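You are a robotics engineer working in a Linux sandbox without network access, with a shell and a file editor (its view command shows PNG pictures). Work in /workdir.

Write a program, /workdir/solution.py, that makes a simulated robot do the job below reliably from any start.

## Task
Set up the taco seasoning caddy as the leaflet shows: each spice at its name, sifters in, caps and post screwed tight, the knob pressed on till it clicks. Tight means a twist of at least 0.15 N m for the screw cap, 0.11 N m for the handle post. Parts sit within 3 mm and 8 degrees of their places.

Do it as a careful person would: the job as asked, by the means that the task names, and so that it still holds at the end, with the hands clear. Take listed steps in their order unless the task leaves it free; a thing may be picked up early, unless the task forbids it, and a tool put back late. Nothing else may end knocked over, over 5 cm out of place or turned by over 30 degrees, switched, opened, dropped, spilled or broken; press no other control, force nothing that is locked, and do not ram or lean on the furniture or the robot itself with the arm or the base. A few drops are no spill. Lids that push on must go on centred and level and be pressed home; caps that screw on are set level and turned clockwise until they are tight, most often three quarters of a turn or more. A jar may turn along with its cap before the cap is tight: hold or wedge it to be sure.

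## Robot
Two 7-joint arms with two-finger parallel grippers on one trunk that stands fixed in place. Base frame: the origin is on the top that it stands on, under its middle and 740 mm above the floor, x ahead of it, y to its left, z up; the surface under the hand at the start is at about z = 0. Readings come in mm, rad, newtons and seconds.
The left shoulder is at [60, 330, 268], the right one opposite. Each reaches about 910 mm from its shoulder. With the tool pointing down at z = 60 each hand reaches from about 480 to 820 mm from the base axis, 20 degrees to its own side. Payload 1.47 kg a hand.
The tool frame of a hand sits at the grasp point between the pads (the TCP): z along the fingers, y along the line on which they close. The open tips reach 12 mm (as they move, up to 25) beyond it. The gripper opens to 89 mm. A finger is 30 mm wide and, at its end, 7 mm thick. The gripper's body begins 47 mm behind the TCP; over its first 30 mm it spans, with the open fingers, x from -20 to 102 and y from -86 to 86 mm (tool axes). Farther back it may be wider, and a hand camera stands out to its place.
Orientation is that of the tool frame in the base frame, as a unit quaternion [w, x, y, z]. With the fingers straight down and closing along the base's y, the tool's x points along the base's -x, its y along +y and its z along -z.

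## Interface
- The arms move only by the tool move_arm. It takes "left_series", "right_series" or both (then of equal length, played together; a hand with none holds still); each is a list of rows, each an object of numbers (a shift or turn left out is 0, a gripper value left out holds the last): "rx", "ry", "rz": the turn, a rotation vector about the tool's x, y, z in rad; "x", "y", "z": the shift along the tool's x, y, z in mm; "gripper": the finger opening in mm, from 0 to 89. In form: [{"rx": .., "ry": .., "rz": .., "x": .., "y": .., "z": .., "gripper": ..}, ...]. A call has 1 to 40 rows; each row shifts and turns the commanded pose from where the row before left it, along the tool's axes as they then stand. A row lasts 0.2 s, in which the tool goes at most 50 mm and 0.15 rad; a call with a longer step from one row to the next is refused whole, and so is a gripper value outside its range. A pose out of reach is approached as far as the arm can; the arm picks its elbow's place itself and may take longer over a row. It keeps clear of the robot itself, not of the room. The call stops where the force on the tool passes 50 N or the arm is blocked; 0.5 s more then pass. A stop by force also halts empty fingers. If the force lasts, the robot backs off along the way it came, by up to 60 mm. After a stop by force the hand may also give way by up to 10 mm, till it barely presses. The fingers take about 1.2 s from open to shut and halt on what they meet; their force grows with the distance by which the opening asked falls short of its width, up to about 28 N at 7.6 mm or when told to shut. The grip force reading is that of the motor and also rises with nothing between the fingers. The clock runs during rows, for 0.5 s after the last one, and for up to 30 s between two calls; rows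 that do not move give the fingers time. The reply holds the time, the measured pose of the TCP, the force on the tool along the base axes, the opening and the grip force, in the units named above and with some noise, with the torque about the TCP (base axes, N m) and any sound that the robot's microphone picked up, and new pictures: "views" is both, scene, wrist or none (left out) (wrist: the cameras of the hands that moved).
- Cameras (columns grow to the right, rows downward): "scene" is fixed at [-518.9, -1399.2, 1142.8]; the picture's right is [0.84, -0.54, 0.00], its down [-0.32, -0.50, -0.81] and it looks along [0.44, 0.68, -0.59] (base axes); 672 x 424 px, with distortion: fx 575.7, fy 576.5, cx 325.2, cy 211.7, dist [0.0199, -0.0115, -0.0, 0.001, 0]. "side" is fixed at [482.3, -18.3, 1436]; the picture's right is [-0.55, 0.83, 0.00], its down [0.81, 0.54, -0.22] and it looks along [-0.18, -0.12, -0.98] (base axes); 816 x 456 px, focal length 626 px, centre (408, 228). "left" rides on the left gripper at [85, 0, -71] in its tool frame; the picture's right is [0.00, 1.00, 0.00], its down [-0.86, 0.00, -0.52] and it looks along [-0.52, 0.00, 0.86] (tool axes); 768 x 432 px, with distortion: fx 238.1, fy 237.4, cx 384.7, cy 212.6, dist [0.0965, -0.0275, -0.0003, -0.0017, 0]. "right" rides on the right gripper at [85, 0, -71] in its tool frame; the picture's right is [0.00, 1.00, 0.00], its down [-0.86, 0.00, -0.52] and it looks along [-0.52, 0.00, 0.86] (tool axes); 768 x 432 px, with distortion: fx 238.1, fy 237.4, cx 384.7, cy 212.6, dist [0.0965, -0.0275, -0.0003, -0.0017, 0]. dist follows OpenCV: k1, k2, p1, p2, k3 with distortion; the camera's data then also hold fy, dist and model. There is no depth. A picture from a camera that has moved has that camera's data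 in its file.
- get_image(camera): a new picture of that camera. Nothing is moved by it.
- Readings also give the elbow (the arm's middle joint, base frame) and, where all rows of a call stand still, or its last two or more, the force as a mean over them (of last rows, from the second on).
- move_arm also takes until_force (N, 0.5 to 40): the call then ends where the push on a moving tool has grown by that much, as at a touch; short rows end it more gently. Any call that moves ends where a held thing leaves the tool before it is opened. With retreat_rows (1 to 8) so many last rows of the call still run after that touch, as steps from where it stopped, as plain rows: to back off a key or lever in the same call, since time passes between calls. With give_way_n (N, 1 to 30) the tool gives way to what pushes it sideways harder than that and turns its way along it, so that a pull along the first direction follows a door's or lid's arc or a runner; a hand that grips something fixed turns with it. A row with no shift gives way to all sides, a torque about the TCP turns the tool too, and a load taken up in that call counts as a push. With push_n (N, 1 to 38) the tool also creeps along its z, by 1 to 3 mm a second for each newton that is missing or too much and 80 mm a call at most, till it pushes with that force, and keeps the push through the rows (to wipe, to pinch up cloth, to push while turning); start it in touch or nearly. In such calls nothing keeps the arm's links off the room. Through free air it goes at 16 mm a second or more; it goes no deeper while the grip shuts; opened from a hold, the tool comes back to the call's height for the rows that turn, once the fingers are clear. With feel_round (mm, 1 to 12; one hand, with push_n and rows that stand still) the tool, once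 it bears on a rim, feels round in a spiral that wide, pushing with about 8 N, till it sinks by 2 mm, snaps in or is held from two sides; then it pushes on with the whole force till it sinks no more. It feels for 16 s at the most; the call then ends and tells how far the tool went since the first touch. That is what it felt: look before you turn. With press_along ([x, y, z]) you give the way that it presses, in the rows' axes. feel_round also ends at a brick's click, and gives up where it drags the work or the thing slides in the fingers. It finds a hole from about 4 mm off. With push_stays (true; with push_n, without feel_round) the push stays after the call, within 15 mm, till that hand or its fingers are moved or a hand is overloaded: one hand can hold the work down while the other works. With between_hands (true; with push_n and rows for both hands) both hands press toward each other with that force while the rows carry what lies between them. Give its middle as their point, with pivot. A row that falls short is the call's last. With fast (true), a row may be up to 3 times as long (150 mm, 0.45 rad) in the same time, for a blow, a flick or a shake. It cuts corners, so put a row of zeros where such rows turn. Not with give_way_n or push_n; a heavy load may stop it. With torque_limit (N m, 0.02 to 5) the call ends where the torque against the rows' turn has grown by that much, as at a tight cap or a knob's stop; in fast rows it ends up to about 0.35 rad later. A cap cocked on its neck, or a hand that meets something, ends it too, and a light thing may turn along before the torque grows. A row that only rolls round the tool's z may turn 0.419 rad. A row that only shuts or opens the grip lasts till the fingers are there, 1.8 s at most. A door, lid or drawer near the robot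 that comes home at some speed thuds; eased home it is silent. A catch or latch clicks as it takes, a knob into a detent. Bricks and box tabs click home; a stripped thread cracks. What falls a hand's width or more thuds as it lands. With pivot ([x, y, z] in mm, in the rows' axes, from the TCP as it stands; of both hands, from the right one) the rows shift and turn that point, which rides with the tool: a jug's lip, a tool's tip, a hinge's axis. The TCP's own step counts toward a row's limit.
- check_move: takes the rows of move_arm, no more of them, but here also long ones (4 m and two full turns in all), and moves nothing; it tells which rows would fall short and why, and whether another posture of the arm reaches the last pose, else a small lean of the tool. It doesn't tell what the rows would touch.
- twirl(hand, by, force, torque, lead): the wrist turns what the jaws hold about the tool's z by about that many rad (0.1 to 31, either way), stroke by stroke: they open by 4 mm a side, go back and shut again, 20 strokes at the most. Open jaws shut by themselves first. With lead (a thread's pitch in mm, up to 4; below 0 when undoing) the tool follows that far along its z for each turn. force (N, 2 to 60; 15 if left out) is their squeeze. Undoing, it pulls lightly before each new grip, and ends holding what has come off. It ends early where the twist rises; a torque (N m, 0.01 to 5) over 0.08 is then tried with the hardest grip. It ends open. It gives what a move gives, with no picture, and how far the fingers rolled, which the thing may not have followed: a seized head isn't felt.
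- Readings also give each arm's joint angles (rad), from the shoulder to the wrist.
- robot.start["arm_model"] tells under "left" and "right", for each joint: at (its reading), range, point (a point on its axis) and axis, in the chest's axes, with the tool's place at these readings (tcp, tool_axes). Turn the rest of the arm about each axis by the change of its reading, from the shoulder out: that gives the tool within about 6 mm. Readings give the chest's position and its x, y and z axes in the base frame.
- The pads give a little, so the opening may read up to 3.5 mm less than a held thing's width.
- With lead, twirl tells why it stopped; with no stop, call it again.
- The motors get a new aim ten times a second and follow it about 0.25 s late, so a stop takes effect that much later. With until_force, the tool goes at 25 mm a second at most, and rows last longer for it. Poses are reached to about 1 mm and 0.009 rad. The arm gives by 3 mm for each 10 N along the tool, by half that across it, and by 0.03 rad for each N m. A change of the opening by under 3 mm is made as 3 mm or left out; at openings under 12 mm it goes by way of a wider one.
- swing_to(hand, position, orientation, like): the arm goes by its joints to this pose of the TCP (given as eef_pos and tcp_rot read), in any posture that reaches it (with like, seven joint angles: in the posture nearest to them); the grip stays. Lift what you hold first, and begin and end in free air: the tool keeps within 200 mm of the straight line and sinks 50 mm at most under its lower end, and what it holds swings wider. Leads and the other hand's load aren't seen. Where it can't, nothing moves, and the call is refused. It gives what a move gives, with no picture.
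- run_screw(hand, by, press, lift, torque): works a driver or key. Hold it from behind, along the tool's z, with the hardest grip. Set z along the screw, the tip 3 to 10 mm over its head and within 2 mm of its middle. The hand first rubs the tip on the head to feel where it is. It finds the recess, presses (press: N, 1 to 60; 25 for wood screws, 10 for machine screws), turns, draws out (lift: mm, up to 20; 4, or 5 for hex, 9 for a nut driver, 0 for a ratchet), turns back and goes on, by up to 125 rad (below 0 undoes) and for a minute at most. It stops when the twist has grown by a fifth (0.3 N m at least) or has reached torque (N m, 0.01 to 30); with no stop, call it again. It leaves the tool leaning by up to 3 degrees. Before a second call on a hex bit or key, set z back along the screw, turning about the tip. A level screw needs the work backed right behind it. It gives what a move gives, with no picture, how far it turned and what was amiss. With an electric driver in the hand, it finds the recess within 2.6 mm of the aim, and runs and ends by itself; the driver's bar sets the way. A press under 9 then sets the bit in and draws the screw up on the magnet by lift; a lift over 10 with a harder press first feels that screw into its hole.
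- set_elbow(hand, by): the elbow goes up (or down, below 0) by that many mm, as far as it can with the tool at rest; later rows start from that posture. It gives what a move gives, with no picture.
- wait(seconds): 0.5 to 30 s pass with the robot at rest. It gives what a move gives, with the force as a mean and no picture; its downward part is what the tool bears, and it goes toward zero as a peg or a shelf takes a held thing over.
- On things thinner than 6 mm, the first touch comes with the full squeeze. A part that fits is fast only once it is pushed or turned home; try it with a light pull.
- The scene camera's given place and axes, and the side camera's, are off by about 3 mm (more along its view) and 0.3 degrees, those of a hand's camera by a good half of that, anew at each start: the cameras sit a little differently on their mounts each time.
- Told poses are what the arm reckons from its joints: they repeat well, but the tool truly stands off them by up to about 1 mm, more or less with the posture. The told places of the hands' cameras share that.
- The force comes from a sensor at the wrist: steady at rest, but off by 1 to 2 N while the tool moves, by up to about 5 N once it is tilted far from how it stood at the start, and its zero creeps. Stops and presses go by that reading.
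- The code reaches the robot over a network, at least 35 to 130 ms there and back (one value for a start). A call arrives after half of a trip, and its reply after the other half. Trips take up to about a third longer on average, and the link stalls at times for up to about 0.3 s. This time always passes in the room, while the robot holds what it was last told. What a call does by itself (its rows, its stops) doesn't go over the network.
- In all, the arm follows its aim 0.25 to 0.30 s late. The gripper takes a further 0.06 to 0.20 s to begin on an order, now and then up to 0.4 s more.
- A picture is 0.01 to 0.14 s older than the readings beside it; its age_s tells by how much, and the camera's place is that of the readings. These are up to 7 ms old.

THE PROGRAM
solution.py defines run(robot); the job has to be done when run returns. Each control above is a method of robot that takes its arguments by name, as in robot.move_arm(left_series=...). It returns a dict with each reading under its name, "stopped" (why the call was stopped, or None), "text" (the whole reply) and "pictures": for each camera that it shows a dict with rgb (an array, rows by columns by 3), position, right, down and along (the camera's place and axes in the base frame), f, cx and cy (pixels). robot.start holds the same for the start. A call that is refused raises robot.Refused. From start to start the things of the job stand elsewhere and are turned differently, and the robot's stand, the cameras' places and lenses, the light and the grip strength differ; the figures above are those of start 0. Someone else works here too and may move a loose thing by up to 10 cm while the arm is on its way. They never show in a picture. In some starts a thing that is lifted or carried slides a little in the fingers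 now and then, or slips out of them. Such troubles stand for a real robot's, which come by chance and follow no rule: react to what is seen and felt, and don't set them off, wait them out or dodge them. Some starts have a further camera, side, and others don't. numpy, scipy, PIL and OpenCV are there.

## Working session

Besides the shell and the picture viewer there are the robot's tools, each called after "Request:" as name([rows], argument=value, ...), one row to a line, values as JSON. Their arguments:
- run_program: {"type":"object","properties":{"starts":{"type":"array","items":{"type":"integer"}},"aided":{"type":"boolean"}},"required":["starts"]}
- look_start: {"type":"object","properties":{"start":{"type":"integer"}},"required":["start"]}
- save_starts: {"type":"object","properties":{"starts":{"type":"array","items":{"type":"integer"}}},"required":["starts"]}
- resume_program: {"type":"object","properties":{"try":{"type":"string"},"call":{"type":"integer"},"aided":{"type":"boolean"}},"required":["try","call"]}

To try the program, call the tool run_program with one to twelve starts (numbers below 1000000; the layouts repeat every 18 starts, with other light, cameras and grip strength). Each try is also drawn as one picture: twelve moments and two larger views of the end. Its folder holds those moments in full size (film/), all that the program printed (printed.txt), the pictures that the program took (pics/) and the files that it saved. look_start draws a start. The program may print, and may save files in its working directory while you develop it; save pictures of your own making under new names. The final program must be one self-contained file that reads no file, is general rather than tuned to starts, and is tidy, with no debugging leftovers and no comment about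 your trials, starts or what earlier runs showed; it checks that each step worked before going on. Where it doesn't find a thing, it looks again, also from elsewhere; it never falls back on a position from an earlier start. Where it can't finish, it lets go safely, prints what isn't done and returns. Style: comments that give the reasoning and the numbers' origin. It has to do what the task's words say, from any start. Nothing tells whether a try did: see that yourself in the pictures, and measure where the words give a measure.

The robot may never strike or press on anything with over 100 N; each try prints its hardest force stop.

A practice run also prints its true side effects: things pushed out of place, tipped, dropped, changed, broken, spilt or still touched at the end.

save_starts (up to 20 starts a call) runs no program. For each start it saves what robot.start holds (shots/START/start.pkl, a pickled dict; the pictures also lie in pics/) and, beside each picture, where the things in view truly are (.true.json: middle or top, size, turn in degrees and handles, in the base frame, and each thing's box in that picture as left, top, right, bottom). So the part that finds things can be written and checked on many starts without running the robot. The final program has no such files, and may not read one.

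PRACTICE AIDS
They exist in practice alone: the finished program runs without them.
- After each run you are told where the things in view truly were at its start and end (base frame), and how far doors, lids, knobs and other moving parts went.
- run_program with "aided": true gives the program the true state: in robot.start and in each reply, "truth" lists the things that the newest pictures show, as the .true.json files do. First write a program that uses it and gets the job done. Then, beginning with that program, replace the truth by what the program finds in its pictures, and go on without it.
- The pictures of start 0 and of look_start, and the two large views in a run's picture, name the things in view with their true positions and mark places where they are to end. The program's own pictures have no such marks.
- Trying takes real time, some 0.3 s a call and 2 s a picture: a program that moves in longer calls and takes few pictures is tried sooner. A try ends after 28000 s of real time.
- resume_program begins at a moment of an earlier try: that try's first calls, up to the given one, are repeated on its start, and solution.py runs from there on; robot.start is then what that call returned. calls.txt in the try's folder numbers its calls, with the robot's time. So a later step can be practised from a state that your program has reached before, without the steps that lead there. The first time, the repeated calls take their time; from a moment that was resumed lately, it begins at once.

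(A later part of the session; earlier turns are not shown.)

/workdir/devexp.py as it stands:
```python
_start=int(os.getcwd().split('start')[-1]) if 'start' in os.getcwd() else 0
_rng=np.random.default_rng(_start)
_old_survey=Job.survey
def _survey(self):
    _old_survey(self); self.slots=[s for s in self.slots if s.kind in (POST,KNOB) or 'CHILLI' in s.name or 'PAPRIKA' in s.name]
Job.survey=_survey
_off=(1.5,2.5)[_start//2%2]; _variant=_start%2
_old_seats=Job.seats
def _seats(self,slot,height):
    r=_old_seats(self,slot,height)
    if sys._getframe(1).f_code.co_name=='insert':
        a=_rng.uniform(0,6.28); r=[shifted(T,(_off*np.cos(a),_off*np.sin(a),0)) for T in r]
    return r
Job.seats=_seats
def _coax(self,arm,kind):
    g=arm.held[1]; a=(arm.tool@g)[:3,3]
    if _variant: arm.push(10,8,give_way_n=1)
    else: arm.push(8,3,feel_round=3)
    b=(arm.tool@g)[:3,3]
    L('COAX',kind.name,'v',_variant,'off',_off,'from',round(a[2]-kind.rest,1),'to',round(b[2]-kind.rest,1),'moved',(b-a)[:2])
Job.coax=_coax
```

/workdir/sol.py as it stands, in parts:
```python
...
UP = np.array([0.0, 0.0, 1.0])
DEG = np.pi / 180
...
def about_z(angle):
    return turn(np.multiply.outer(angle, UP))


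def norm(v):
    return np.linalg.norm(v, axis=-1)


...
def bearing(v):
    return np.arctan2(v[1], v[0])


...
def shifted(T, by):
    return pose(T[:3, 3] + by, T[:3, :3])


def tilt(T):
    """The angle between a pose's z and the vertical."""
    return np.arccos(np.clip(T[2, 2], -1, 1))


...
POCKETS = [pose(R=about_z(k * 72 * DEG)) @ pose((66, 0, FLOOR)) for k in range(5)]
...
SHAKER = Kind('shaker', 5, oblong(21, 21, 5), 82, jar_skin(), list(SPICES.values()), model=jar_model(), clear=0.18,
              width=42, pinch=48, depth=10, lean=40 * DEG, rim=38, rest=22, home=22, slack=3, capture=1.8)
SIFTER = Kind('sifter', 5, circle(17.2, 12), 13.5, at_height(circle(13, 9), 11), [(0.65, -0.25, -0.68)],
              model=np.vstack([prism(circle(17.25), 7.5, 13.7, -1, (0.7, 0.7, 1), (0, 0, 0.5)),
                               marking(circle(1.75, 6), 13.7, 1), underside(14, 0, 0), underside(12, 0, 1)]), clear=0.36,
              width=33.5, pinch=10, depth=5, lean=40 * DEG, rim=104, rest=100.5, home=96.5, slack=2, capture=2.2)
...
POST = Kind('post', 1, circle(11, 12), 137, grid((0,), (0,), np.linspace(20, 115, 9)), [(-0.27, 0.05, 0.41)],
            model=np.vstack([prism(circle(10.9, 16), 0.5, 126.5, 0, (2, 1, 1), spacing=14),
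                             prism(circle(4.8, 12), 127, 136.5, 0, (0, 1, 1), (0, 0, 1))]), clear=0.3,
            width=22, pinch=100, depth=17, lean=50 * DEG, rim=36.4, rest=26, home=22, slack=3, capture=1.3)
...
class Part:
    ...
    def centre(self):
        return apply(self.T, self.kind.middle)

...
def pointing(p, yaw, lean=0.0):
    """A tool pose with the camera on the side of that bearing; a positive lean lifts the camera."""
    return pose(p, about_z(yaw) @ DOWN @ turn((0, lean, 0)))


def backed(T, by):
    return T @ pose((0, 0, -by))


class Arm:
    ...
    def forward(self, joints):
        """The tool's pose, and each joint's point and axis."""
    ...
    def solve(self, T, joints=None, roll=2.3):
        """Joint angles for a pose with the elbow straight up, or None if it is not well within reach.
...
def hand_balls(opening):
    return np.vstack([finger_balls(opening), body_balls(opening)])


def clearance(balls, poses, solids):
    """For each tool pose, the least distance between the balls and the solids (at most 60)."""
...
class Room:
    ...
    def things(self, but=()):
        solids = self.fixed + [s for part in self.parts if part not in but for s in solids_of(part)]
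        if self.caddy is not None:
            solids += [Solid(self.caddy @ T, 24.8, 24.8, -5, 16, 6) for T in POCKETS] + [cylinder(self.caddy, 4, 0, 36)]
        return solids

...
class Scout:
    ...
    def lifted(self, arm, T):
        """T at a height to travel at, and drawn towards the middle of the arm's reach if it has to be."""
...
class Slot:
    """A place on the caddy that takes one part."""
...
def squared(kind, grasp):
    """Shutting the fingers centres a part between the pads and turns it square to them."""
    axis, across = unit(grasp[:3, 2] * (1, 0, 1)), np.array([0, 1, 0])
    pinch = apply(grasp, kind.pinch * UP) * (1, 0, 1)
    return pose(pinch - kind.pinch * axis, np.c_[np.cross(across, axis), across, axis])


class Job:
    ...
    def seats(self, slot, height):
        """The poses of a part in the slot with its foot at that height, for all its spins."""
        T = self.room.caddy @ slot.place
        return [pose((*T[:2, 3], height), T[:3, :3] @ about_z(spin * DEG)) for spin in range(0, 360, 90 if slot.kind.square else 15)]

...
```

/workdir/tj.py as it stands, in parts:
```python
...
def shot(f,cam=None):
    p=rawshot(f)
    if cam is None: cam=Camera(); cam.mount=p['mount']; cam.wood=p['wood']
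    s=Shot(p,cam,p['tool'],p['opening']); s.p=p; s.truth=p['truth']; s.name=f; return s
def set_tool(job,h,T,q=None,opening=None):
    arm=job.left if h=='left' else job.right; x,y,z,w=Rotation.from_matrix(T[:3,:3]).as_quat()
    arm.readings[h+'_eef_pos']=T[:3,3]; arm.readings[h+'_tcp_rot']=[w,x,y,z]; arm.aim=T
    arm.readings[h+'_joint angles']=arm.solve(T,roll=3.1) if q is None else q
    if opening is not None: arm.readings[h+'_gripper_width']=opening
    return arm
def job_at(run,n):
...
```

Request:
run_program(starts=[0,8,2,5,7,9,10,11], aided=true)

```text
start 0: the program ran to its end; ended at 126 s after 71 calls; force stops 0; side effects: caddy chilli is still touched; picture: runs/015_start0/film.png
truly, at the start (base frame, mm): chilli shaker middle [532.0, 62.0, 21.0], turned 170.0 degrees; cumin shaker middle [270.0, 140.0, 48.0], turned -93.0 degrees; paprika shaker middle [161.0, 12.0, 41.0], turned -120.0 degrees; garlic shaker middle [164.0, 117.0, 41.0], turned 19.0 degrees; oregano shaker middle [478.0, -7.0, 48.0], turned -153.0 degrees; sifter insert middle [173.0, -367.0, 7.0], turned 26.0 degrees; sifter insert middle [175.0, -441.0, 7.0], turned 113.0 degrees; sifter insert middle [283.0, -555.0, 14.0], turned 20.0 degrees; sifter insert middle [310.0, -351.0, 14.0], turned 84.0 degrees; sifter insert middle [317.0, -465.0, 14.0], turned -90.0 degrees; screw cap middle [383.0, -390.0, 19.0], turned -90.0 degrees; screw cap middle [420.0, -470.0, 19.0], turned 120.0 degrees; screw cap middle [355.0, -590.0, 16.0], turned 57.0 degrees; screw cap middle [448.0, -390.0, 19.0], turned -90.0 degrees; screw cap middle [492.0, -460.0, 17.0], turned -176.0 degrees; handle post middle [440.0, 140.0, 76.0], turned -90.0 degrees
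truly, at the end (base frame, mm): chilli shaker middle [532.0, 61.0, 66.0], turned 68.0 degrees; cumin shaker middle [270.0, 140.0, 48.0], turned -93.0 degrees; paprika shaker middle [398.0, -238.0, 63.0], turned -126.0 degrees; garlic shaker middle [164.0, 117.0, 41.0], turned 19.0 degrees; oregano shaker middle [478.0, -7.0, 48.0], turned -153.0 degrees; sifter insert middle [173.0, -367.0, 7.0], turned 26.0 degrees; sifter insert middle [175.0, -441.0, 7.0], turned 113.0 degrees; sifter insert middle [283.0, -555.0, 14.0], turned 20.0 degrees; sifter insert middle [310.0, -351.0, 14.0], turned 84.0 degrees; sifter insert middle [317.0, -465.0, 14.0], turned -90.0 degrees; screw cap middle [383.0, -390.0, 19.0], turned -90.0 degrees; screw cap middle [420.0, -470.0, 19.0], turned 120.0 degrees; screw cap middle [355.0, -590.0, 16.0], turned 57.0 degrees; screw cap middle [448.0, -390.0, 19.0], turned -90.0 degrees; screw cap middle [492.0, -460.0, 17.0], turned -176.0 degrees; handle post middle [440.0, 140.0, 76.0], turned -90.0 degrees
ValueError: slice step cannot be zero | [71 126s] END cpu 26 real 207 pics 27 |  troubles 1

start 8: the program ran to its end; ended at 146 s after 75 calls; force stops 0; side effects: caddy chilli is still touched; picture: runs/015_start8/film.png
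truly, at the start (base frame, mm): chilli shaker middle [531.0, 188.0, 21.0], turned 3.0 degrees; cumin shaker middle [325.0, 248.0, 48.0], turned -166.0 degrees; paprika shaker middle [302.0, 127.0, 48.0], turned 70.0 degrees; garlic shaker middle [171.0, 193.0, 41.0], turned -176.0 degrees; oregano shaker middle [452.0, 108.0, 48.0], turned 64.0 degrees; sifter insert middle [263.0, -272.0, 14.0], turned -81.0 degrees; sifter insert middle [246.0, -390.0, 14.0], turned 177.0 degrees; sifter insert middle [252.0, -440.0, 14.0], turned -90.0 degrees; sifter insert middle [306.0, -435.0, 14.0], turned -82.0 degrees; sifter insert middle [182.0, -344.0, 7.0], turned -7.0 degrees; screw cap middle [383.0, -290.0, 19.0], turned -90.0 degrees; screw cap middle [396.0, -369.0, 19.0], turned 86.0 degrees; screw cap middle [311.0, -517.0, 12.0], turned 53.0 degrees; screw cap middle [448.0, -290.0, 19.0], turned -90.0 degrees; screw cap middle [464.0, -358.0, 19.0], turned -157.0 degrees; handle post middle [440.0, 240.0, 76.0], turned -90.0 degrees
truly, at the end (base frame, mm): chilli shaker middle [530.0, 187.0, 66.0], turned -92.0 degrees; cumin shaker middle [325.0, 248.0, 48.0], turned -166.0 degrees; paprika shaker middle [399.0, -138.0, 63.0], turned 54.0 degrees; garlic shaker middle [171.0, 193.0, 41.0], turned -176.0 degrees; oregano shaker middle [452.0, 108.0, 48.0], turned 64.0 degrees; sifter insert middle [263.0, -272.0, 14.0], turned -81.0 degrees; sifter insert middle [246.0, -390.0, 14.0], turned 177.0 degrees; sifter insert middle [252.0, -440.0, 14.0], turned -90.0 degrees; sifter insert middle [306.0, -435.0, 14.0], turned -82.0 degrees; sifter insert middle [182.0, -344.0, 7.0], turned -7.0 degrees; screw cap middle [383.0, -290.0, 19.0], turned -90.0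 degrees; screw cap middle [396.0, -369.0, 19.0], turned 86.0 degrees; screw cap middle [311.0, -517.0, 12.0], turned 53.0 degrees; screw cap middle [448.0, -290.0, 19.0], turned -90.0 degrees; screw cap middle [464.0, -358.0, 19.0], turned -157.0 degrees; handle post middle [440.0, 240.0, 76.0], turned -90.0 degrees
ValueError: slice step cannot be zero | [75 146s] END cpu 26 real 242 pics 27 |  troubles 1

start 2: the program ran to its end; ended at 555 s after 239 calls; force stops 0; side effects: none; picture: runs/015_start2/film.png
truly, at the start (base frame, mm): chilli shaker middle [459.0, 175.0, 48.0], turned -152.0 degrees; cumin shaker middle [320.0, 340.0, 48.0], turned -145.0 degrees; paprika shaker middle [223.0, 239.0, 48.0], turned 111.0 degrees; garlic shaker middle [169.0, 162.0, 41.0], turned -114.0 degrees; oregano shaker middle [471.0, 249.0, 48.0], turned 104.0 degrees; sifter insert middle [224.0, -164.0, 14.0], turned -172.0 degrees; sifter insert middle [173.0, -144.0, 7.0], turned -176.0 degrees; sifter insert middle [290.0, -319.0, 14.0], turned 64.0 degrees; sifter insert middle [223.0, -227.0, 14.0], turned -27.0 degrees; sifter insert middle [301.0, -156.0, 14.0], turned -46.0 degrees; screw cap middle [383.0, -190.0, 19.0], turned -90.0 degrees; screw cap middle [383.0, -265.0, 19.0], turned -90.0 degrees; screw cap middle [337.0, -419.0, 12.0], turned 93.0 degrees; screw cap middle [492.0, -196.0, 17.0], turned 105.0 degrees; screw cap middle [448.0, -265.0, 19.0], turned -90.0 degrees; handle post middle [440.0, 340.0, 76.0], turned -90.0 degrees
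truly, at the end (base frame, mm): chilli shaker middle [276.0, 2.0, 63.0], turned 179.0 degrees; cumin shaker middle [320.0, 340.0, 48.0], turned -145.0 degrees; paprika shaker middle [395.0, -36.0, 63.0], turned 142.0 degrees; garlic shaker middle [169.0, 162.0, 41.0], turned -114.0 degrees; oregano shaker middle [471.0, 249.0, 48.0], turned 104.0 degrees; sifter insert middle [224.0, -164.0, 14.0], turned -172.0 degrees; sifter insert middle [173.0, -144.0, 7.0], turned -176.0 degrees; sifter insert middle [396.0, -36.0, 103.0], turned 86.0 degrees; sifter insert middle [223.0, -227.0, 14.0], turned -27.0 degrees; sifter insert middle [277.0, 3.0, 103.0], turned -49.0 degrees; screw cap middle [383.0, -190.0, 19.0], turned -90.0 degrees; screw cap middle [395.0, -36.0, 102.0], turned -166.0 degrees; screw cap middle [337.0, -419.0, 12.0], turned 93.0 degrees; screw cap middle [492.0, -196.0, 17.0], turned 105.0 degrees; screw cap middle [276.0, 2.0, 102.0], turned 169.0 degrees; handle post middle [342.0, 3.0, 91.0], turned 57.0 degrees
The caddy is set up. | [239 555s] END cpu 31 real 918 pics 66 |  troubles 0

start 5: the program ran to its end; ended at 423 s after 231 calls; force stops 0; side effects: none; picture: runs/015_start5/film.png
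truly, at the start (base frame, mm): chilli shaker middle [385.0, 253.0, 48.0], turned 149.0 degrees; cumin shaker middle [270.0, 240.0, 48.0], turned -93.0 degrees; paprika shaker middle [195.0, 114.0, 44.0], turned 35.0 degrees; garlic shaker middle [170.0, 192.0, 41.0], turned -111.0 degrees; oregano shaker middle [468.0, 151.0, 48.0], turned -89.0 degrees; sifter insert middle [252.0, -290.0, 14.0], turned -90.0 degrees; sifter insert middle [217.0, -344.0, 14.0], turned 55.0 degrees; sifter insert middle [248.0, -421.0, 14.0], turned 134.0 degrees; sifter insert middle [317.0, -290.0, 14.0], turned -90.0 degrees; sifter insert middle [179.0, -239.0, 7.0], turned 85.0 degrees; screw cap middle [383.0, -290.0, 19.0], turned -90.0 degrees; screw cap middle [383.0, -365.0, 19.0], turned -90.0 degrees; screw cap middle [416.0, -489.0, 17.0], turned 72.0 degrees; screw cap middle [448.0, -290.0, 19.0], turned -90.0 degrees; screw cap middle [448.0, -365.0, 19.0], turned -90.0 degrees; handle post middle [440.0, 240.0, 76.0], turned -90.0 degrees
truly, at the end (base frame, mm): chilli shaker middle [279.0, -100.0, 63.0], turned 89.0 degrees; cumin shaker middle [270.0, 240.0, 48.0], turned -93.0 degrees; paprika shaker middle [399.0, -138.0, 63.0], turned 53.0 degrees; garlic shaker middle [170.0, 192.0, 41.0], turned -111.0 degrees; oregano shaker middle [468.0, 151.0, 48.0], turned -89.0 degrees; sifter insert middle [399.0, -138.0, 103.0], turned -97.0 degrees; sifter insert middle [217.0, -344.0, 14.0], turned 55.0 degrees; sifter insert middle [248.0, -421.0, 14.0], turned 134.0 degrees; sifter insert middle [280.0, -99.0, 103.0], turned -91.0 degrees; sifter insert middle [179.0, -239.0, 7.0], turned 85.0 degrees; screw cap middle [399.0, -138.0, 102.0], turned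 -165.0 degrees; screw cap middle [383.0, -365.0, 19.0], turned -90.0 degrees; screw cap middle [416.0, -489.0, 17.0], turned 72.0 degrees; screw cap middle [279.0, -100.0, 102.0], turned 169.0 degrees; screw cap middle [448.0, -365.0, 19.0], turned -90.0 degrees; handle post middle [345.0, -100.0, 94.0], turned 139.0 degrees
Not done: post, knob | [231 423s] END cpu 32 real 728 pics 59 |  troubles 2

start 7: the program ran to its end; ended at 585 s after 291 calls; force stops 0; side effects: none; picture: runs/015_start7/film.png
truly, at the start (base frame, mm): chilli shaker middle [324.0, 392.0, 48.0], turned 112.0 degrees; cumin shaker middle [139.0, 411.0, 41.0], turned -173.0 degrees; paprika shaker middle [233.0, 353.0, 48.0], turned 13.0 degrees; garlic shaker middle [152.0, 237.0, 45.0], turned -102.0 degrees; oregano shaker middle [418.0, 309.0, 48.0], turned 39.0 degrees; sifter insert middle [191.0, -121.0, 14.0], turned -46.0 degrees; sifter insert middle [126.0, -154.0, 7.0], turned -118.0 degrees; sifter insert middle [202.0, -290.0, 14.0], turned -90.0 degrees; sifter insert middle [267.0, -140.0, 14.0], turned -90.0 degrees; sifter insert middle [263.0, -244.0, 14.0], turned -94.0 degrees; screw cap middle [333.0, -140.0, 19.0], turned -90.0 degrees; screw cap middle [333.0, -215.0, 19.0], turned -90.0 degrees; screw cap middle [313.0, -366.0, 12.0], turned 80.0 degrees; screw cap middle [398.0, -140.0, 19.0], turned -90.0 degrees; screw cap middle [398.0, -215.0, 19.0], turned -90.0 degrees; handle post middle [390.0, 390.0, 76.0], turned -90.0 degrees
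truly, at the end (base frame, mm): chilli shaker middle [227.0, 51.0, 63.0], turned -2.0 degrees; cumin shaker middle [139.0, 411.0, 41.0], turned -173.0 degrees; paprika shaker middle [347.0, 13.0, 63.0], turned 53.0 degrees; garlic shaker middle [152.0, 237.0, 45.0], turned -102.0 degrees; oregano shaker middle [418.0, 309.0, 48.0], turned 39.0 degrees; sifter insert middle [191.0, -121.0, 14.0], turned -46.0 degrees; sifter insert middle [126.0, -154.0, 7.0], turned -118.0 degrees; sifter insert middle [227.0, 51.0, 103.0], turned -95.0 degrees; sifter insert middle [267.0, -140.0, 14.0], turned -90.0 degrees; sifter insert middle [347.0, 13.0, 103.0], turned -102.0 degrees; screw cap middle [333.0, -140.0, 19.0], turned -90.0 degrees; screw cap middle [347.0, 13.0, 102.0], turned 179.0 degrees; screw cap middle [227.0, 51.0, 102.0], turned 40.0 degrees; screw cap middle [398.0, -140.0, 19.0], turned -90.0 degrees; screw cap middle [398.0, -215.0, 19.0], turned -90.0 degrees; handle post middle [293.0, 51.0, 91.0], turned -24.0 degrees
The caddy is set up. | [291 585s] END cpu 43 real 951 pics 82 |  troubles 2

start 9: the program ran to its end; ended at 537 s after 253 calls; force stops 0; side effects: none; picture: runs/015_start9/film.png
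truly, at the start (base frame, mm): chilli shaker middle [436.0, 244.0, 48.0], turned -117.0 degrees; cumin shaker middle [320.0, 347.0, 48.0], turned 63.0 degrees; paprika shaker middle [235.0, 281.0, 48.0], turned -180.0 degrees; garlic shaker middle [250.0, 182.0, 48.0], turned -132.0 degrees; oregano shaker middle [357.0, 242.0, 48.0], turned -144.0 degrees; sifter insert middle [251.0, -168.0, 14.0], turned -124.0 degrees; sifter insert middle [218.0, -245.0, 14.0], turned -137.0 degrees; sifter insert middle [248.0, -309.0, 14.0], turned -133.0 degrees; sifter insert middle [317.0, -190.0, 14.0], turned -90.0 degrees; sifter insert middle [317.0, -265.0, 14.0], turned -90.0 degrees; screw cap middle [383.0, -190.0, 19.0], turned -90.0 degrees; screw cap middle [383.0, -265.0, 19.0], turned -90.0 degrees; screw cap middle [325.0, -360.0, 19.0], turned -119.0 degrees; screw cap middle [475.0, -180.0, 19.0], turned 158.0 degrees; screw cap middle [467.0, -295.0, 19.0], turned 44.0 degrees; handle post middle [436.0, 351.0, 76.0], turned -90.0 degrees
truly, at the end (base frame, mm): chilli shaker middle [279.0, 0.0, 63.0], turned 179.0 degrees; cumin shaker middle [320.0, 347.0, 48.0], turned 63.0 degrees; paprika shaker middle [399.0, -39.0, 63.0], turned 143.0 degrees; garlic shaker middle [250.0, 182.0, 48.0], turned -132.0 degrees; oregano shaker middle [357.0, 242.0, 48.0], turned -144.0 degrees; sifter insert middle [251.0, -168.0, 14.0], turned -124.0 degrees; sifter insert middle [218.0, -245.0, 14.0], turned -137.0 degrees; sifter insert middle [399.0, -39.0, 103.0], turned -139.0 degrees; sifter insert middle [317.0, -190.0, 14.0], turned -90.0 degrees; sifter insert middle [279.0, 0.0, 103.0], turned -97.0 degrees; screw cap middle [399.0, -39.0, 102.0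], turned 156.0 degrees; screw cap middle [279.0, 0.0, 102.0], turned -149.0 degrees; screw cap middle [325.0, -360.0, 19.0], turned -119.0 degrees; screw cap middle [475.0, -180.0, 19.0], turned 158.0 degrees; screw cap middle [467.0, -295.0, 19.0], turned 44.0 degrees; handle post middle [345.0, 0.0, 91.0], turned 75.0 degrees
The caddy is set up. | [253 537s] END cpu 33 real 886 pics 66 |  troubles 0

start 10: the program ran to its end; ended at 582 s after 246 calls; force stops 0; side effects: none; picture: runs/015_start10/film.png
truly, at the start (base frame, mm): chilli shaker middle [439.0, 295.0, 48.0], turned -57.0 degrees; cumin shaker middle [175.0, 426.0, 41.0], turned -47.0 degrees; paprika shaker middle [282.0, 370.0, 48.0], turned -72.0 degrees; garlic shaker middle [206.0, 308.0, 45.0], turned -76.0 degrees; oregano shaker middle [407.0, 378.0, 48.0], turned -129.0 degrees; sifter insert middle [240.0, -55.0, 14.0], turned 17.0 degrees; sifter insert middle [248.0, -132.0, 14.0], turned 98.0 degrees; sifter insert middle [303.0, -221.0, 14.0], turned 13.0 degrees; sifter insert middle [245.0, -234.0, 14.0], turned 29.0 degrees; sifter insert middle [317.0, -165.0, 14.0], turned -90.0 degrees; screw cap middle [383.0, -90.0, 19.0], turned -90.0 degrees; screw cap middle [383.0, -165.0, 19.0], turned -90.0 degrees; screw cap middle [373.0, -293.0, 16.0], turned -36.0 degrees; screw cap middle [448.0, -90.0, 19.0], turned -90.0 degrees; screw cap middle [461.0, -159.0, 19.0], turned -118.0 degrees; handle post middle [441.0, 456.0, 76.0], turned -89.0 degrees
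truly, at the end (base frame, mm): chilli shaker middle [278.0, 99.0, 63.0], turned -91.0 degrees; cumin shaker middle [175.0, 426.0, 41.0], turned -47.0 degrees; paprika shaker middle [398.0, 61.0, 63.0], turned -36.0 degrees; garlic shaker middle [206.0, 308.0, 45.0], turned -76.0 degrees; oregano shaker middle [407.0, 378.0, 48.0], turned -129.0 degrees; sifter insert middle [240.0, -55.0, 14.0], turned 17.0 degrees; sifter insert middle [399.0, 61.0, 103.0], turned 92.0 degrees; sifter insert middle [279.0, 100.0, 103.0], turned 13.0 degrees; sifter insert middle [245.0, -234.0, 14.0], turned 29.0 degrees; sifter insert middle [317.0, -165.0, 14.0], turned -90.0 degrees; screw cap middle [278.0, 99.0, 102.0], turned 170.0 degrees; screw cap middle [383.0, -165.0, 19.0], turned -90.0 degrees; screw cap middle [373.0, -293.0, 16.0], turned -36.0 degrees; screw cap middle [398.0, 61.0, 102.0], turned 166.0 degrees; screw cap middle [461.0, -159.0, 19.0], turned -118.0 degrees; handle post middle [345.0, 100.0, 91.0], turned 13.0 degrees
The caddy is set up. | [246 582s] END cpu 32 real 979 pics 66 |  troubles 0

start 11: the program ran to its end; ended at 662 s after 340 calls; force stops 0; side effects: none; picture: runs/015_start11/film.png
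truly, at the start (base frame, mm): chilli shaker middle [404.0, 256.0, 48.0], turned 89.0 degrees; cumin shaker middle [245.0, 242.0, 48.0], turned 49.0 degrees; paprika shaker middle [177.0, 60.0, 41.0], turned 176.0 degrees; garlic shaker middle [263.0, 98.0, 48.0], turned 47.0 degrees; oregano shaker middle [478.0, 145.0, 48.0], turned 162.0 degrees; sifter insert middle [279.0, -293.0, 14.0], turned -92.0 degrees; sifter insert middle [243.0, -348.0, 14.0], turned 30.0 degrees; sifter insert middle [252.0, -440.0, 14.0], turned -90.0 degrees; sifter insert middle [175.0, -355.0, 7.0], turned -113.0 degrees; sifter insert middle [174.0, -273.0, 7.0], turned 157.0 degrees; screw cap middle [383.0, -290.0, 19.0], turned -90.0 degrees; screw cap middle [383.0, -365.0, 19.0], turned -90.0 degrees; screw cap middle [319.0, -473.0, 19.0], turned -119.0 degrees; screw cap middle [448.0, -290.0, 19.0], turned -90.0 degrees; screw cap middle [457.0, -417.0, 19.0], turned -22.0 degrees; handle post middle [462.0, 238.0, 76.0], turned -91.0 degrees
truly, at the end (base frame, mm): chilli shaker middle [279.0, -100.0, 63.0], turned 179.0 degrees; cumin shaker middle [245.0, 242.0, 48.0], turned 49.0 degrees; paprika shaker middle [399.0, -139.0, 63.0], turned 143.0 degrees; garlic shaker middle [263.0, 98.0, 48.0], turned 47.0 degrees; oregano shaker middle [478.0, 145.0, 48.0], turned 162.0 degrees; sifter insert middle [280.0, -100.0, 103.0], turned -77.0 degrees; sifter insert middle [243.0, -348.0, 14.0], turned 30.0 degrees; sifter insert middle [399.0, -139.0, 103.0], turned -97.0 degrees; sifter insert middle [175.0, -355.0, 7.0], turned -113.0 degrees; sifter insert middle [174.0, -273.0, 7.0], turned 157.0 degrees; screw cap middle [279.0, -100.0, 102.0], turned 170.0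 degrees; screw cap middle [399.0, -139.0, 102.0], turned -166.0 degrees; screw cap middle [319.0, -473.0, 19.0], turned -119.0 degrees; screw cap middle [448.0, -290.0, 19.0], turned -90.0 degrees; screw cap middle [457.0, -417.0, 19.0], turned -22.0 degrees; handle post middle [345.0, -100.0, 91.0], turned 57.0 degrees
The caddy is set up. | [340 662s] END cpu 40 real 1193 pics 76 |  troubles 1
```

```bash
cd /workdir
grep -H -E "COAX|TROUBLE|Gave" runs/015_start*/log.txt | sed 's/runs.015_start//; s/.log.txt//' | cut -c1-120
```

```text
0:[70 125s] TROUBLE in carry there is no free way for the CHILLI
10:[56 112s] COAX shaker v 0 off 2.5 from 14.2 to 0.8 moved [-0.3 -1.2]
10:[123 212s] COAX sifter v 0 off 2.5 from 4.5 to -0.8 moved [-2.5  3. ]
10:[149 253s] COAX cap v 0 off 2.5 from 14.1 to 6.3 moved [-0.5  0.8]
10:[153 276s] COAX cap v 0 off 2.5 from 14.0 to 1.0 moved [-1.1  1.3]
10:[179 358s] COAX cap v 0 off 2.5 from 13.8 to 0.7 moved [0.  0.3]
10:[206 449s] COAX post v 0 off 2.5 from 8.8 to -1.5 moved [-0.3  0.9]
10:[233 559s] COAX knob v 0 off 2.5 from 10.4 to -0.1 moved [-3.4  1.5]
11:[99 173s] COAX sifter v 1 off 2.5 from 3.9 to 3.7 moved [-1.1  0. ]
11:[103 179s] COAX sifter v 1 off 2.5 from 3.7 to 3.5 moved [-1.6 -1.2]
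11:[107 185s] COAX sifter v 1 off 2.5 from 3.7 to 3.3 moved [-1.7 -1.6]
11:[111 191s] COAX sifter v 1 off 2.5 from 3.5 to 3.7 moved [-1.2 -0.5]
11:[155 255s] TROUBLE in refit the cap is not where it was seen
11:[238 443s] COAX post v 1 off 2.5 from 9.4 to 9.4 moved [-0.2  1.1]
11:[242 449s] COAX post v 1 off 2.5 from 9.2 to 9.1 moved [-0.3  0.2]
11:[246 455s] COAX post v 1 off 2.5 from 9.2 to 9.0 moved [-0.5  0.4]
11:[250 462s] COAX post v 1 off 2.5 from 9.0 to 8.8 moved [-0.2  1.6]
11:[254 468s] COAX post v 1 off 2.5 from 8.7 to 8.6 moved [-0.8  1.4]
11:[258 474s] COAX post v 1 off 2.5 from 8.9 to 8.7 moved [-1.   1.6]
11:[262 480s] COAX post v 1 off 2.5 from 8.7 to 8.4 moved [-1.   1.4]
11:[266 487s] COAX post v 1 off 2.5 from 8.7 to 8.7 moved [-1.2  0.4]
11:[270 493s] COAX post v 1 off 2.5 from 8.5 to 8.4 moved [-0.6  1. ]
11:[274 499s] COAX post v 1 off 2.5 from 8.2 to 8.5 moved [-1.2  1. ]
11:[278 505s] COAX post v 1 off 2.5 from 8.0 to 8.1 moved [-0.5  1.1]
11:[282 512s] COAX post v 1 off 2.5 from 8.0 to 8.1 moved [-0.9  1.1]
11:[286 518s] COAX post v 1 off 2.5 from 8.0 to 8.0 moved [-0.6  1.6]
11:[290 524s] COAX post v 1 off 2.5 from 7.8 to 7.9 moved [-0.2  0.6]
11:[320 630s] COAX knob v 1 off 2.5 from 10.4 to 8.5 moved [-0.3  1.2]
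11:[324 636s] COAX knob v 1 off 2.5 from 9.5 to 8.9 moved [-1.8 -0.1]
11:[328 642s] COAX knob v 1 off 2.5 from 8.5 to 0.6 moved [-1.9  0.3]
2:[56 118s] COAX shaker v 0 off 2.5 from 13.4 to 0.3 moved [-0.9 -0.8]
2:[123 215s] COAX sifter v 0 off 2.5 from 4.7 to -0.7 moved [-2.8 -1.8]
2:[173 333s] COAX cap v 0 off 2.5 from 14.9 to 0.7 moved [-1.8 -1.1]
2:[200 432s] COAX post v 0 off 2.5 from 9.2 to -1.1 moved [-3.9  4.1]
2:[227 535s] COAX knob v 0 off 2.5 from 9.6 to 0.6 moved [0.2 2.4]
5:[56 102s] COAX shaker v 1 off 1.5 from 13.7 to 3.7 moved [-0.3  1.6]
5:[60 109s] COAX shaker v 1 off 1.5 from 16.2 to 16.1 moved [1.4 1.1]
5:[64 115s] COAX shaker v 1 off 1.5 from 13.8 to 6.0 moved [-0.6  1. ]
5:[159 248s] COAX cap v 1 off 1.5 from 7.3 to 1.2 moved [-0.7 -0.4]
5:[185 316s] COAX cap v 1 off 1.5 from 7.1 to -0.3 moved [-0.6 -0.5]
5:[212 389s] COAX post v 1 off 1.5 from 9.5 to 8.0 moved [-1.6  1.5]
5:[216 396s] COAX post v 1 off 1.5 from 9.3 to 9.4 moved [-0.4  0.5]
5:[220 401s] COAX post v 1 off 1.5 from 9.3 to 9.2 moved [-0.5  0.8]
5:[224 407s] COAX post v 1 off 1.5 from 9.1 to 9.1 moved [-0.7  0.9]
5:[230 421s] TROUBLE in advance there is no free way for the left hand
5:[231 423s] TROUBLE in recover there is no free way for the left hand
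5:Gave up: there is no free way for the left hand
7:[83 132s] TROUBLE in pick swing_to was refused: it found no way there; nothing moved
7:[113 176s] COAX sifter v 1 off 2.5 from 3.6 to 3.1 moved [-1.2 -1.8]
7:[117 182s] COAX sifter v 1 off 2.5 from 3.4 to 3.4 moved [-0.9 -0.5]
7:[121 188s] COAX sifter v 1 off 2.5 from 3.1 to 1.5 moved [-1.6 -1. ]
7:[147 228s] COAX sifter v 1 off 2.5 from 3.4 to -2.7 moved [-2.6  1.5]
7:[173 269s] COAX cap v 1 off 2.5 from 7.1 to -0.6 moved [ 0.5 -0.8]
7:[199 338s] COAX cap v 1 off 2.5 from 13.9 to 6.5 moved [-1.2 -2.3]
7:[203 344s] COAX cap v 1 off 2.5 from 14.0 to -0.2 moved [-1.4 -1.1]
7:[244 515s] TROUBLE in refit the knob is not where it was seen
7:[278 564s] COAX knob v 1 off 2.5 from 3.3 to -0.3 moved [-0.1 -0.5]
8:[56 124s] COAX shaker v 0 off 1.5 from 12.7 to 1.0 moved [-0.6  0.3]
8:[74 144s] TROUBLE in carry there is no free way for the CHILLI
9:[97 158s] COAX sifter v 1 off 1.5 from 3.8 to 3.7 moved [-0.6 -1. ]
9:[101 164s] COAX sifter v 1 off 1.5 from 3.9 to 3.9 moved [ 0.  -0.6]
9:[105 170s] COAX sifter v 1 off 1.5 from 3.8 to 3.6 moved [ 0.1 -1.3]
9:[133 211s] COAX sifter v 1 off 1.5 from 4.1 to 1.4 moved [-2.1 -0.3]
9:[159 251s] COAX cap v 1 off 1.5 from 8.0 to 0.1 moved [-0.4 -1.5]
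9:[185 330s] COAX cap v 1 off 1.5 from 7.2 to 5.8 moved [-1.2 -1. ]
9:[189 337s] COAX cap v 1 off 1.5 from 11.0 to 1.4 moved [-0.2 -1.4]
9:[241 517s] COAX knob v 1 off 1.5 from 10.0 to 0.7 moved [-0.9  1.6]
```

```bash
cd /workdir
tail -22 runs/015_start0/log.txt | cut -c1-190 | head -12; awk -F'[][ ]' '$2>=224' runs/015_start5/log.txt | cut -c1-170;  awk -F'[][ ]' '$2>=79 && $2<=86' runs/015_start7/log.txt | cut -c1-190; grep -A12 "choose == CHILLI" runs/015_start0/log.txt | cut -c1-190 | head -8
```

```text
    ~~~~~~~^^
  File "solution.py", line 1516, in run
    self.recover(arm)
    ~~~~~~~~~~~~^^^^^
  File "solution.py", line 1572, in new
    try: r = old(self, *a, **k)
             ~~~^^^^^^^^^^^^^^^
  File "solution.py", line 1499, in recover
    self.free_hand(arm)
    ~~~~~~~~~~~~~~^^^^^
  File "solution.py", line 1490, in free_hand
    rest = self.planner.put_down(arm, part, grasp, [], (), 1)
[224 407s]    . l move_ 5 {'push_n': 2, 'give_way_n': 1} [346.0, -97.6, 143.0] F [1.0, 0.3, 2.8] w 21.6 j7 2.276 
[224 407s] COAX post v 1 off 1.5 from 9.1 to 9.1 moved [-0.7  0.9]
[225 408s]    . l move_ 2  [346.5, -99.6, 146.4] F [-0.1, 0.0, -0.7] w 21.6 j7 2.272 
[226 410s]    . l move_ 4 {'until_force': 7} [345.5, -99.1, 132.9] F [-1.1, 1.0, 0.6] w 21.6 j7 2.283 stopped in row 4 (left hand): TOUCH
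[226 410s] insert foot at [-1.1  0.4 25. ] 
[227 417s]    . l move_ 34 {'push_n': 6, 'torque_limit': 0.18} [344.6, -99.5, 131.7] F [-1.6, 2.0, 5.5] w 21.6 j7 -2.103 
[228 419s]    . l move_ 1  [344.5, -99.6, 131.7] F [0.1, 0.4, 0.0] w 30.4 j7 -2.105 
[229 421s]    . l move_ 6  [344.7, -99.0, 207.9] F [-0.1, -0.3, -0.4] w 30.4 j7 -2.173 
[230 421s] TROUBLE in advance there is no free way for the left hand
there is no free way for the left hand; looking again
[231 423s]    . l move_ 1  [344.7, -98.6, 207.9] F [0.0, 0.0, -0.2] w 70.3 j7 -2.173 
[231 423s] TROUBLE in recover there is no free way for the left hand
Gave up: there is no free way for the left hand
Not done: post, knob
[231 423s] END cpu 32 real 728 pics 59
[79 129s]    . l swing   [364.7, -4.9, 194.8] F [0.6, -0.2, 0.1] w 51.2 j7 -0.002 
[80 130s]    . l move_ 1  [364.0, -5.2, 175.5] F [0.7, -0.1, 0.5] w 51.2 j7 0.009 
[81 130s] follow_caddy True [294.06, 51.66] 35.75 q 0.53 
[81 130s]   seat fit shaker [ 21.  -62.   21.3] r 65.5 tilt 0.8 q 0.54 rating 15.2 err [-0.9  1.1 -0.7] paprika tilt 0
[81 130s] seated True err [-0.7  0.6 -0. ] paprika tilt 0 
[82 132s]    . l swing   [299.7, 580.3, 240.2] F [0.7, -0.3, 0.0] w 51.2 j7 -0.271 
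[82 132s] choose == sifter on CHILLI: sifter [ 262.8 -244.1   13.5] at [ 263.8 -245.1   36.2] yaw -45 slant 4 play 14 rest None 
[83 132s] REFUSED swing_to it found no way there; nothing moved
[83 132s] TROUBLE in pick swing_to was refused: it found no way there; nothing moved
[84 134s]    . r move_ 1  [300.0, -580.0, 239.5] F [0.3, 0.1, 0.0] w 70.0 j7 -0.271 
[85 136s]    . r swing   [295.6, -604.7, 174.8] F [0.3, 0.0, 0.3] w 70.0 j7 0.901 
[61 113s] choose == CHILLI: CHILLI [531.3  61.5  21.3] at [537.9  60.5  35.1] yaw -10 slant 2 play 14 rest (array([279.1,  19.9,  28. ]), 90) 
[62 115s]    . l swing   [476.8, 12.3, 194.8] F [0.0, -1.0, 0.2] w 51.2 j7 0.463 
[64 117s]    . l move_ 6  [537.6, 61.3, 104.3] F [0.4, -0.4, 0.2] w 55.9 j7 0.302 
[65 117s] refit CHILLI [531.9  61.5  20.8] tilt 86.7 q 0.54 last 0.54 err [-0.1 -0.5 -0.2] chilli tilt 90 tints [64. 18.  2.  2.  0.] 
[66 119s]    . l move_ 1  [535.5, 63.0, 93.1] F [-0.4, -0.4, 0.3] w 55.9 j7 0.316 
[67 122s]    . l move_ 12 {'until_force': 5} [538.1, 60.8, 34.6] F [0.1, -0.2, 0.2] w 55.9 j7 0.311 
[68 122s] refit CHILLI [531.8  61.4  22.2] tilt 88.5 q 0.52 last 0.48 err [-0.2 -0.6  1.2] chilli tilt 90 tints [37. 13.  8.  3.  2.] 
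[69 124s]    . l move_ 1  [538.1, 60.9, 34.9] F [-0.1, -0.2, 0.5] w 42.4 j7 0.311 
```

```bash
cd /workdir; cat > t9.py <<'EOF'
from tj import *
np.set_printoptions(precision=2)
job,p=job_at('runs/015_start7',81); arm=set_tool(job,'right',pointing((300,-580,240),-30*DEG)); sc=job.scout
part=min(job.room.parts,key=lambda q:norm(q.centre-(263,-244,13)))
k=min(range(5),key=lambda k:(job.room.caddy@POCKETS[k])[0,3]); slot=Slot(SIFTER,'x',POCKETS[k])
T=job.planner.grasp(arm,part,job.seats(slot,SIFTER.rest),[q for q in job.room.parts if q.name=='CHILLI'])[0]
high=sc.lifted(arm,backed(T,55))
for w in(-1,1):
    A=shifted(high,about_z(bearing(T[:,0]))[:,:2]@(-50,w*60)); print(A[:3,3],arm.solve(A),clearance(hand_balls(70),A,job.room.things()))
print('--- 5')
job,p=job_at('runs/015_start5',230); arm=job.left; sc=job.scout
post=[q for q in job.room.parts if q.kind is POST][0]; print(post.T[:3,3],tilt(post.T),arm.joints)
away=post.centre[:2]-arm.base; yaw=bearing(away); G=pointing(np.r_[post.centre[:2],178]+about_z(yaw)[:,0]*25,yaw)
over=sc.lifted(arm,G); print(over[:3,3], sc.lifted(arm,arm.aim)[:3,3])
path=np.array([arm.forward(j)[0] for j in np.linspace(arm.joints,arm.solve(over),13)]); print(path[:,2,3],clearance(hand_balls(70),path,job.room.things()))
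print('--- 0')
job,p=job_at('runs/015_start0',68); arm=job.left; pl=job.planner; room=job.room
part=[q for q in room.parts if q.name=='CHILLI'][0]; k=min(range(5),key=lambda k:(job.room.caddy@POCKETS[k])[0,3]); slot=Slot(SHAKER,'x',POCKETS[k])
t=time.time(); T,play,rest=pl.grasp(arm,part,job.seats(slot,22),[],near=arm.tool); print(time.time()-t,rest[:3,3],rest[:3,2])
grasp=squared(SHAKER,np.linalg.inv(arm.tool)@part.T); print(grasp, np.linalg.inv(T)@part.T)
set_tool(job,'left',shifted(arm.tool,25*UP)); G=shifted(rest@np.linalg.inv(grasp),20*UP); print(G,arm.solve(G))
EOF
python3 t9.py
```

```text
[ 188.95 -254.99  195.  ] [ 0.42 -1.31  0.    2.96  0.07  1.51  1.2 ] [17.34]
[ 273.81 -170.14  195.  ] [ 0.59 -0.69  0.    2.73  0.08  1.12  1.34] [60.]
--- 5
[345.64 -99.79  23.81] 0.004384278417882758 [-0.19  0.61  1.42  1.86 -0.65  1.25 -2.17]
[ 359.17 -120.61  195.  ] [344.7 -99.  207.9]
[207.7  185.73 167.69 153.62 143.53 137.39 135.14 136.69 141.88 150.56 162.49 177.41 195.  ] [36.57 23.89 23.09 18.4  13.29  9.85  4.02  4.16  7.66 10.32 22.76 21.49 29.73]
--- 0
0.8433799743652344 [279.05  19.91  28.  ] [1. 0. 0.]
[[ -0.     0.     1.   -48.03]
 [  0.     1.     0.     0.  ]
 [ -1.     0.    -0.    13.42]
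 [  0.     0.     0.     1.  ]] [[  0.    -0.     1.   -48.  ]
 [  0.    -1.    -0.    -0.  ]
 [  1.    -0.    -0.    13.67]
 [  0.     0.     0.     1.  ]]
[[  1.     0.    -0.   327.09]
 [  0.     1.     0.    19.91]
 [  0.     0.     1.    34.6 ]
 [  0.     0.     0.     1.  ]] None
```

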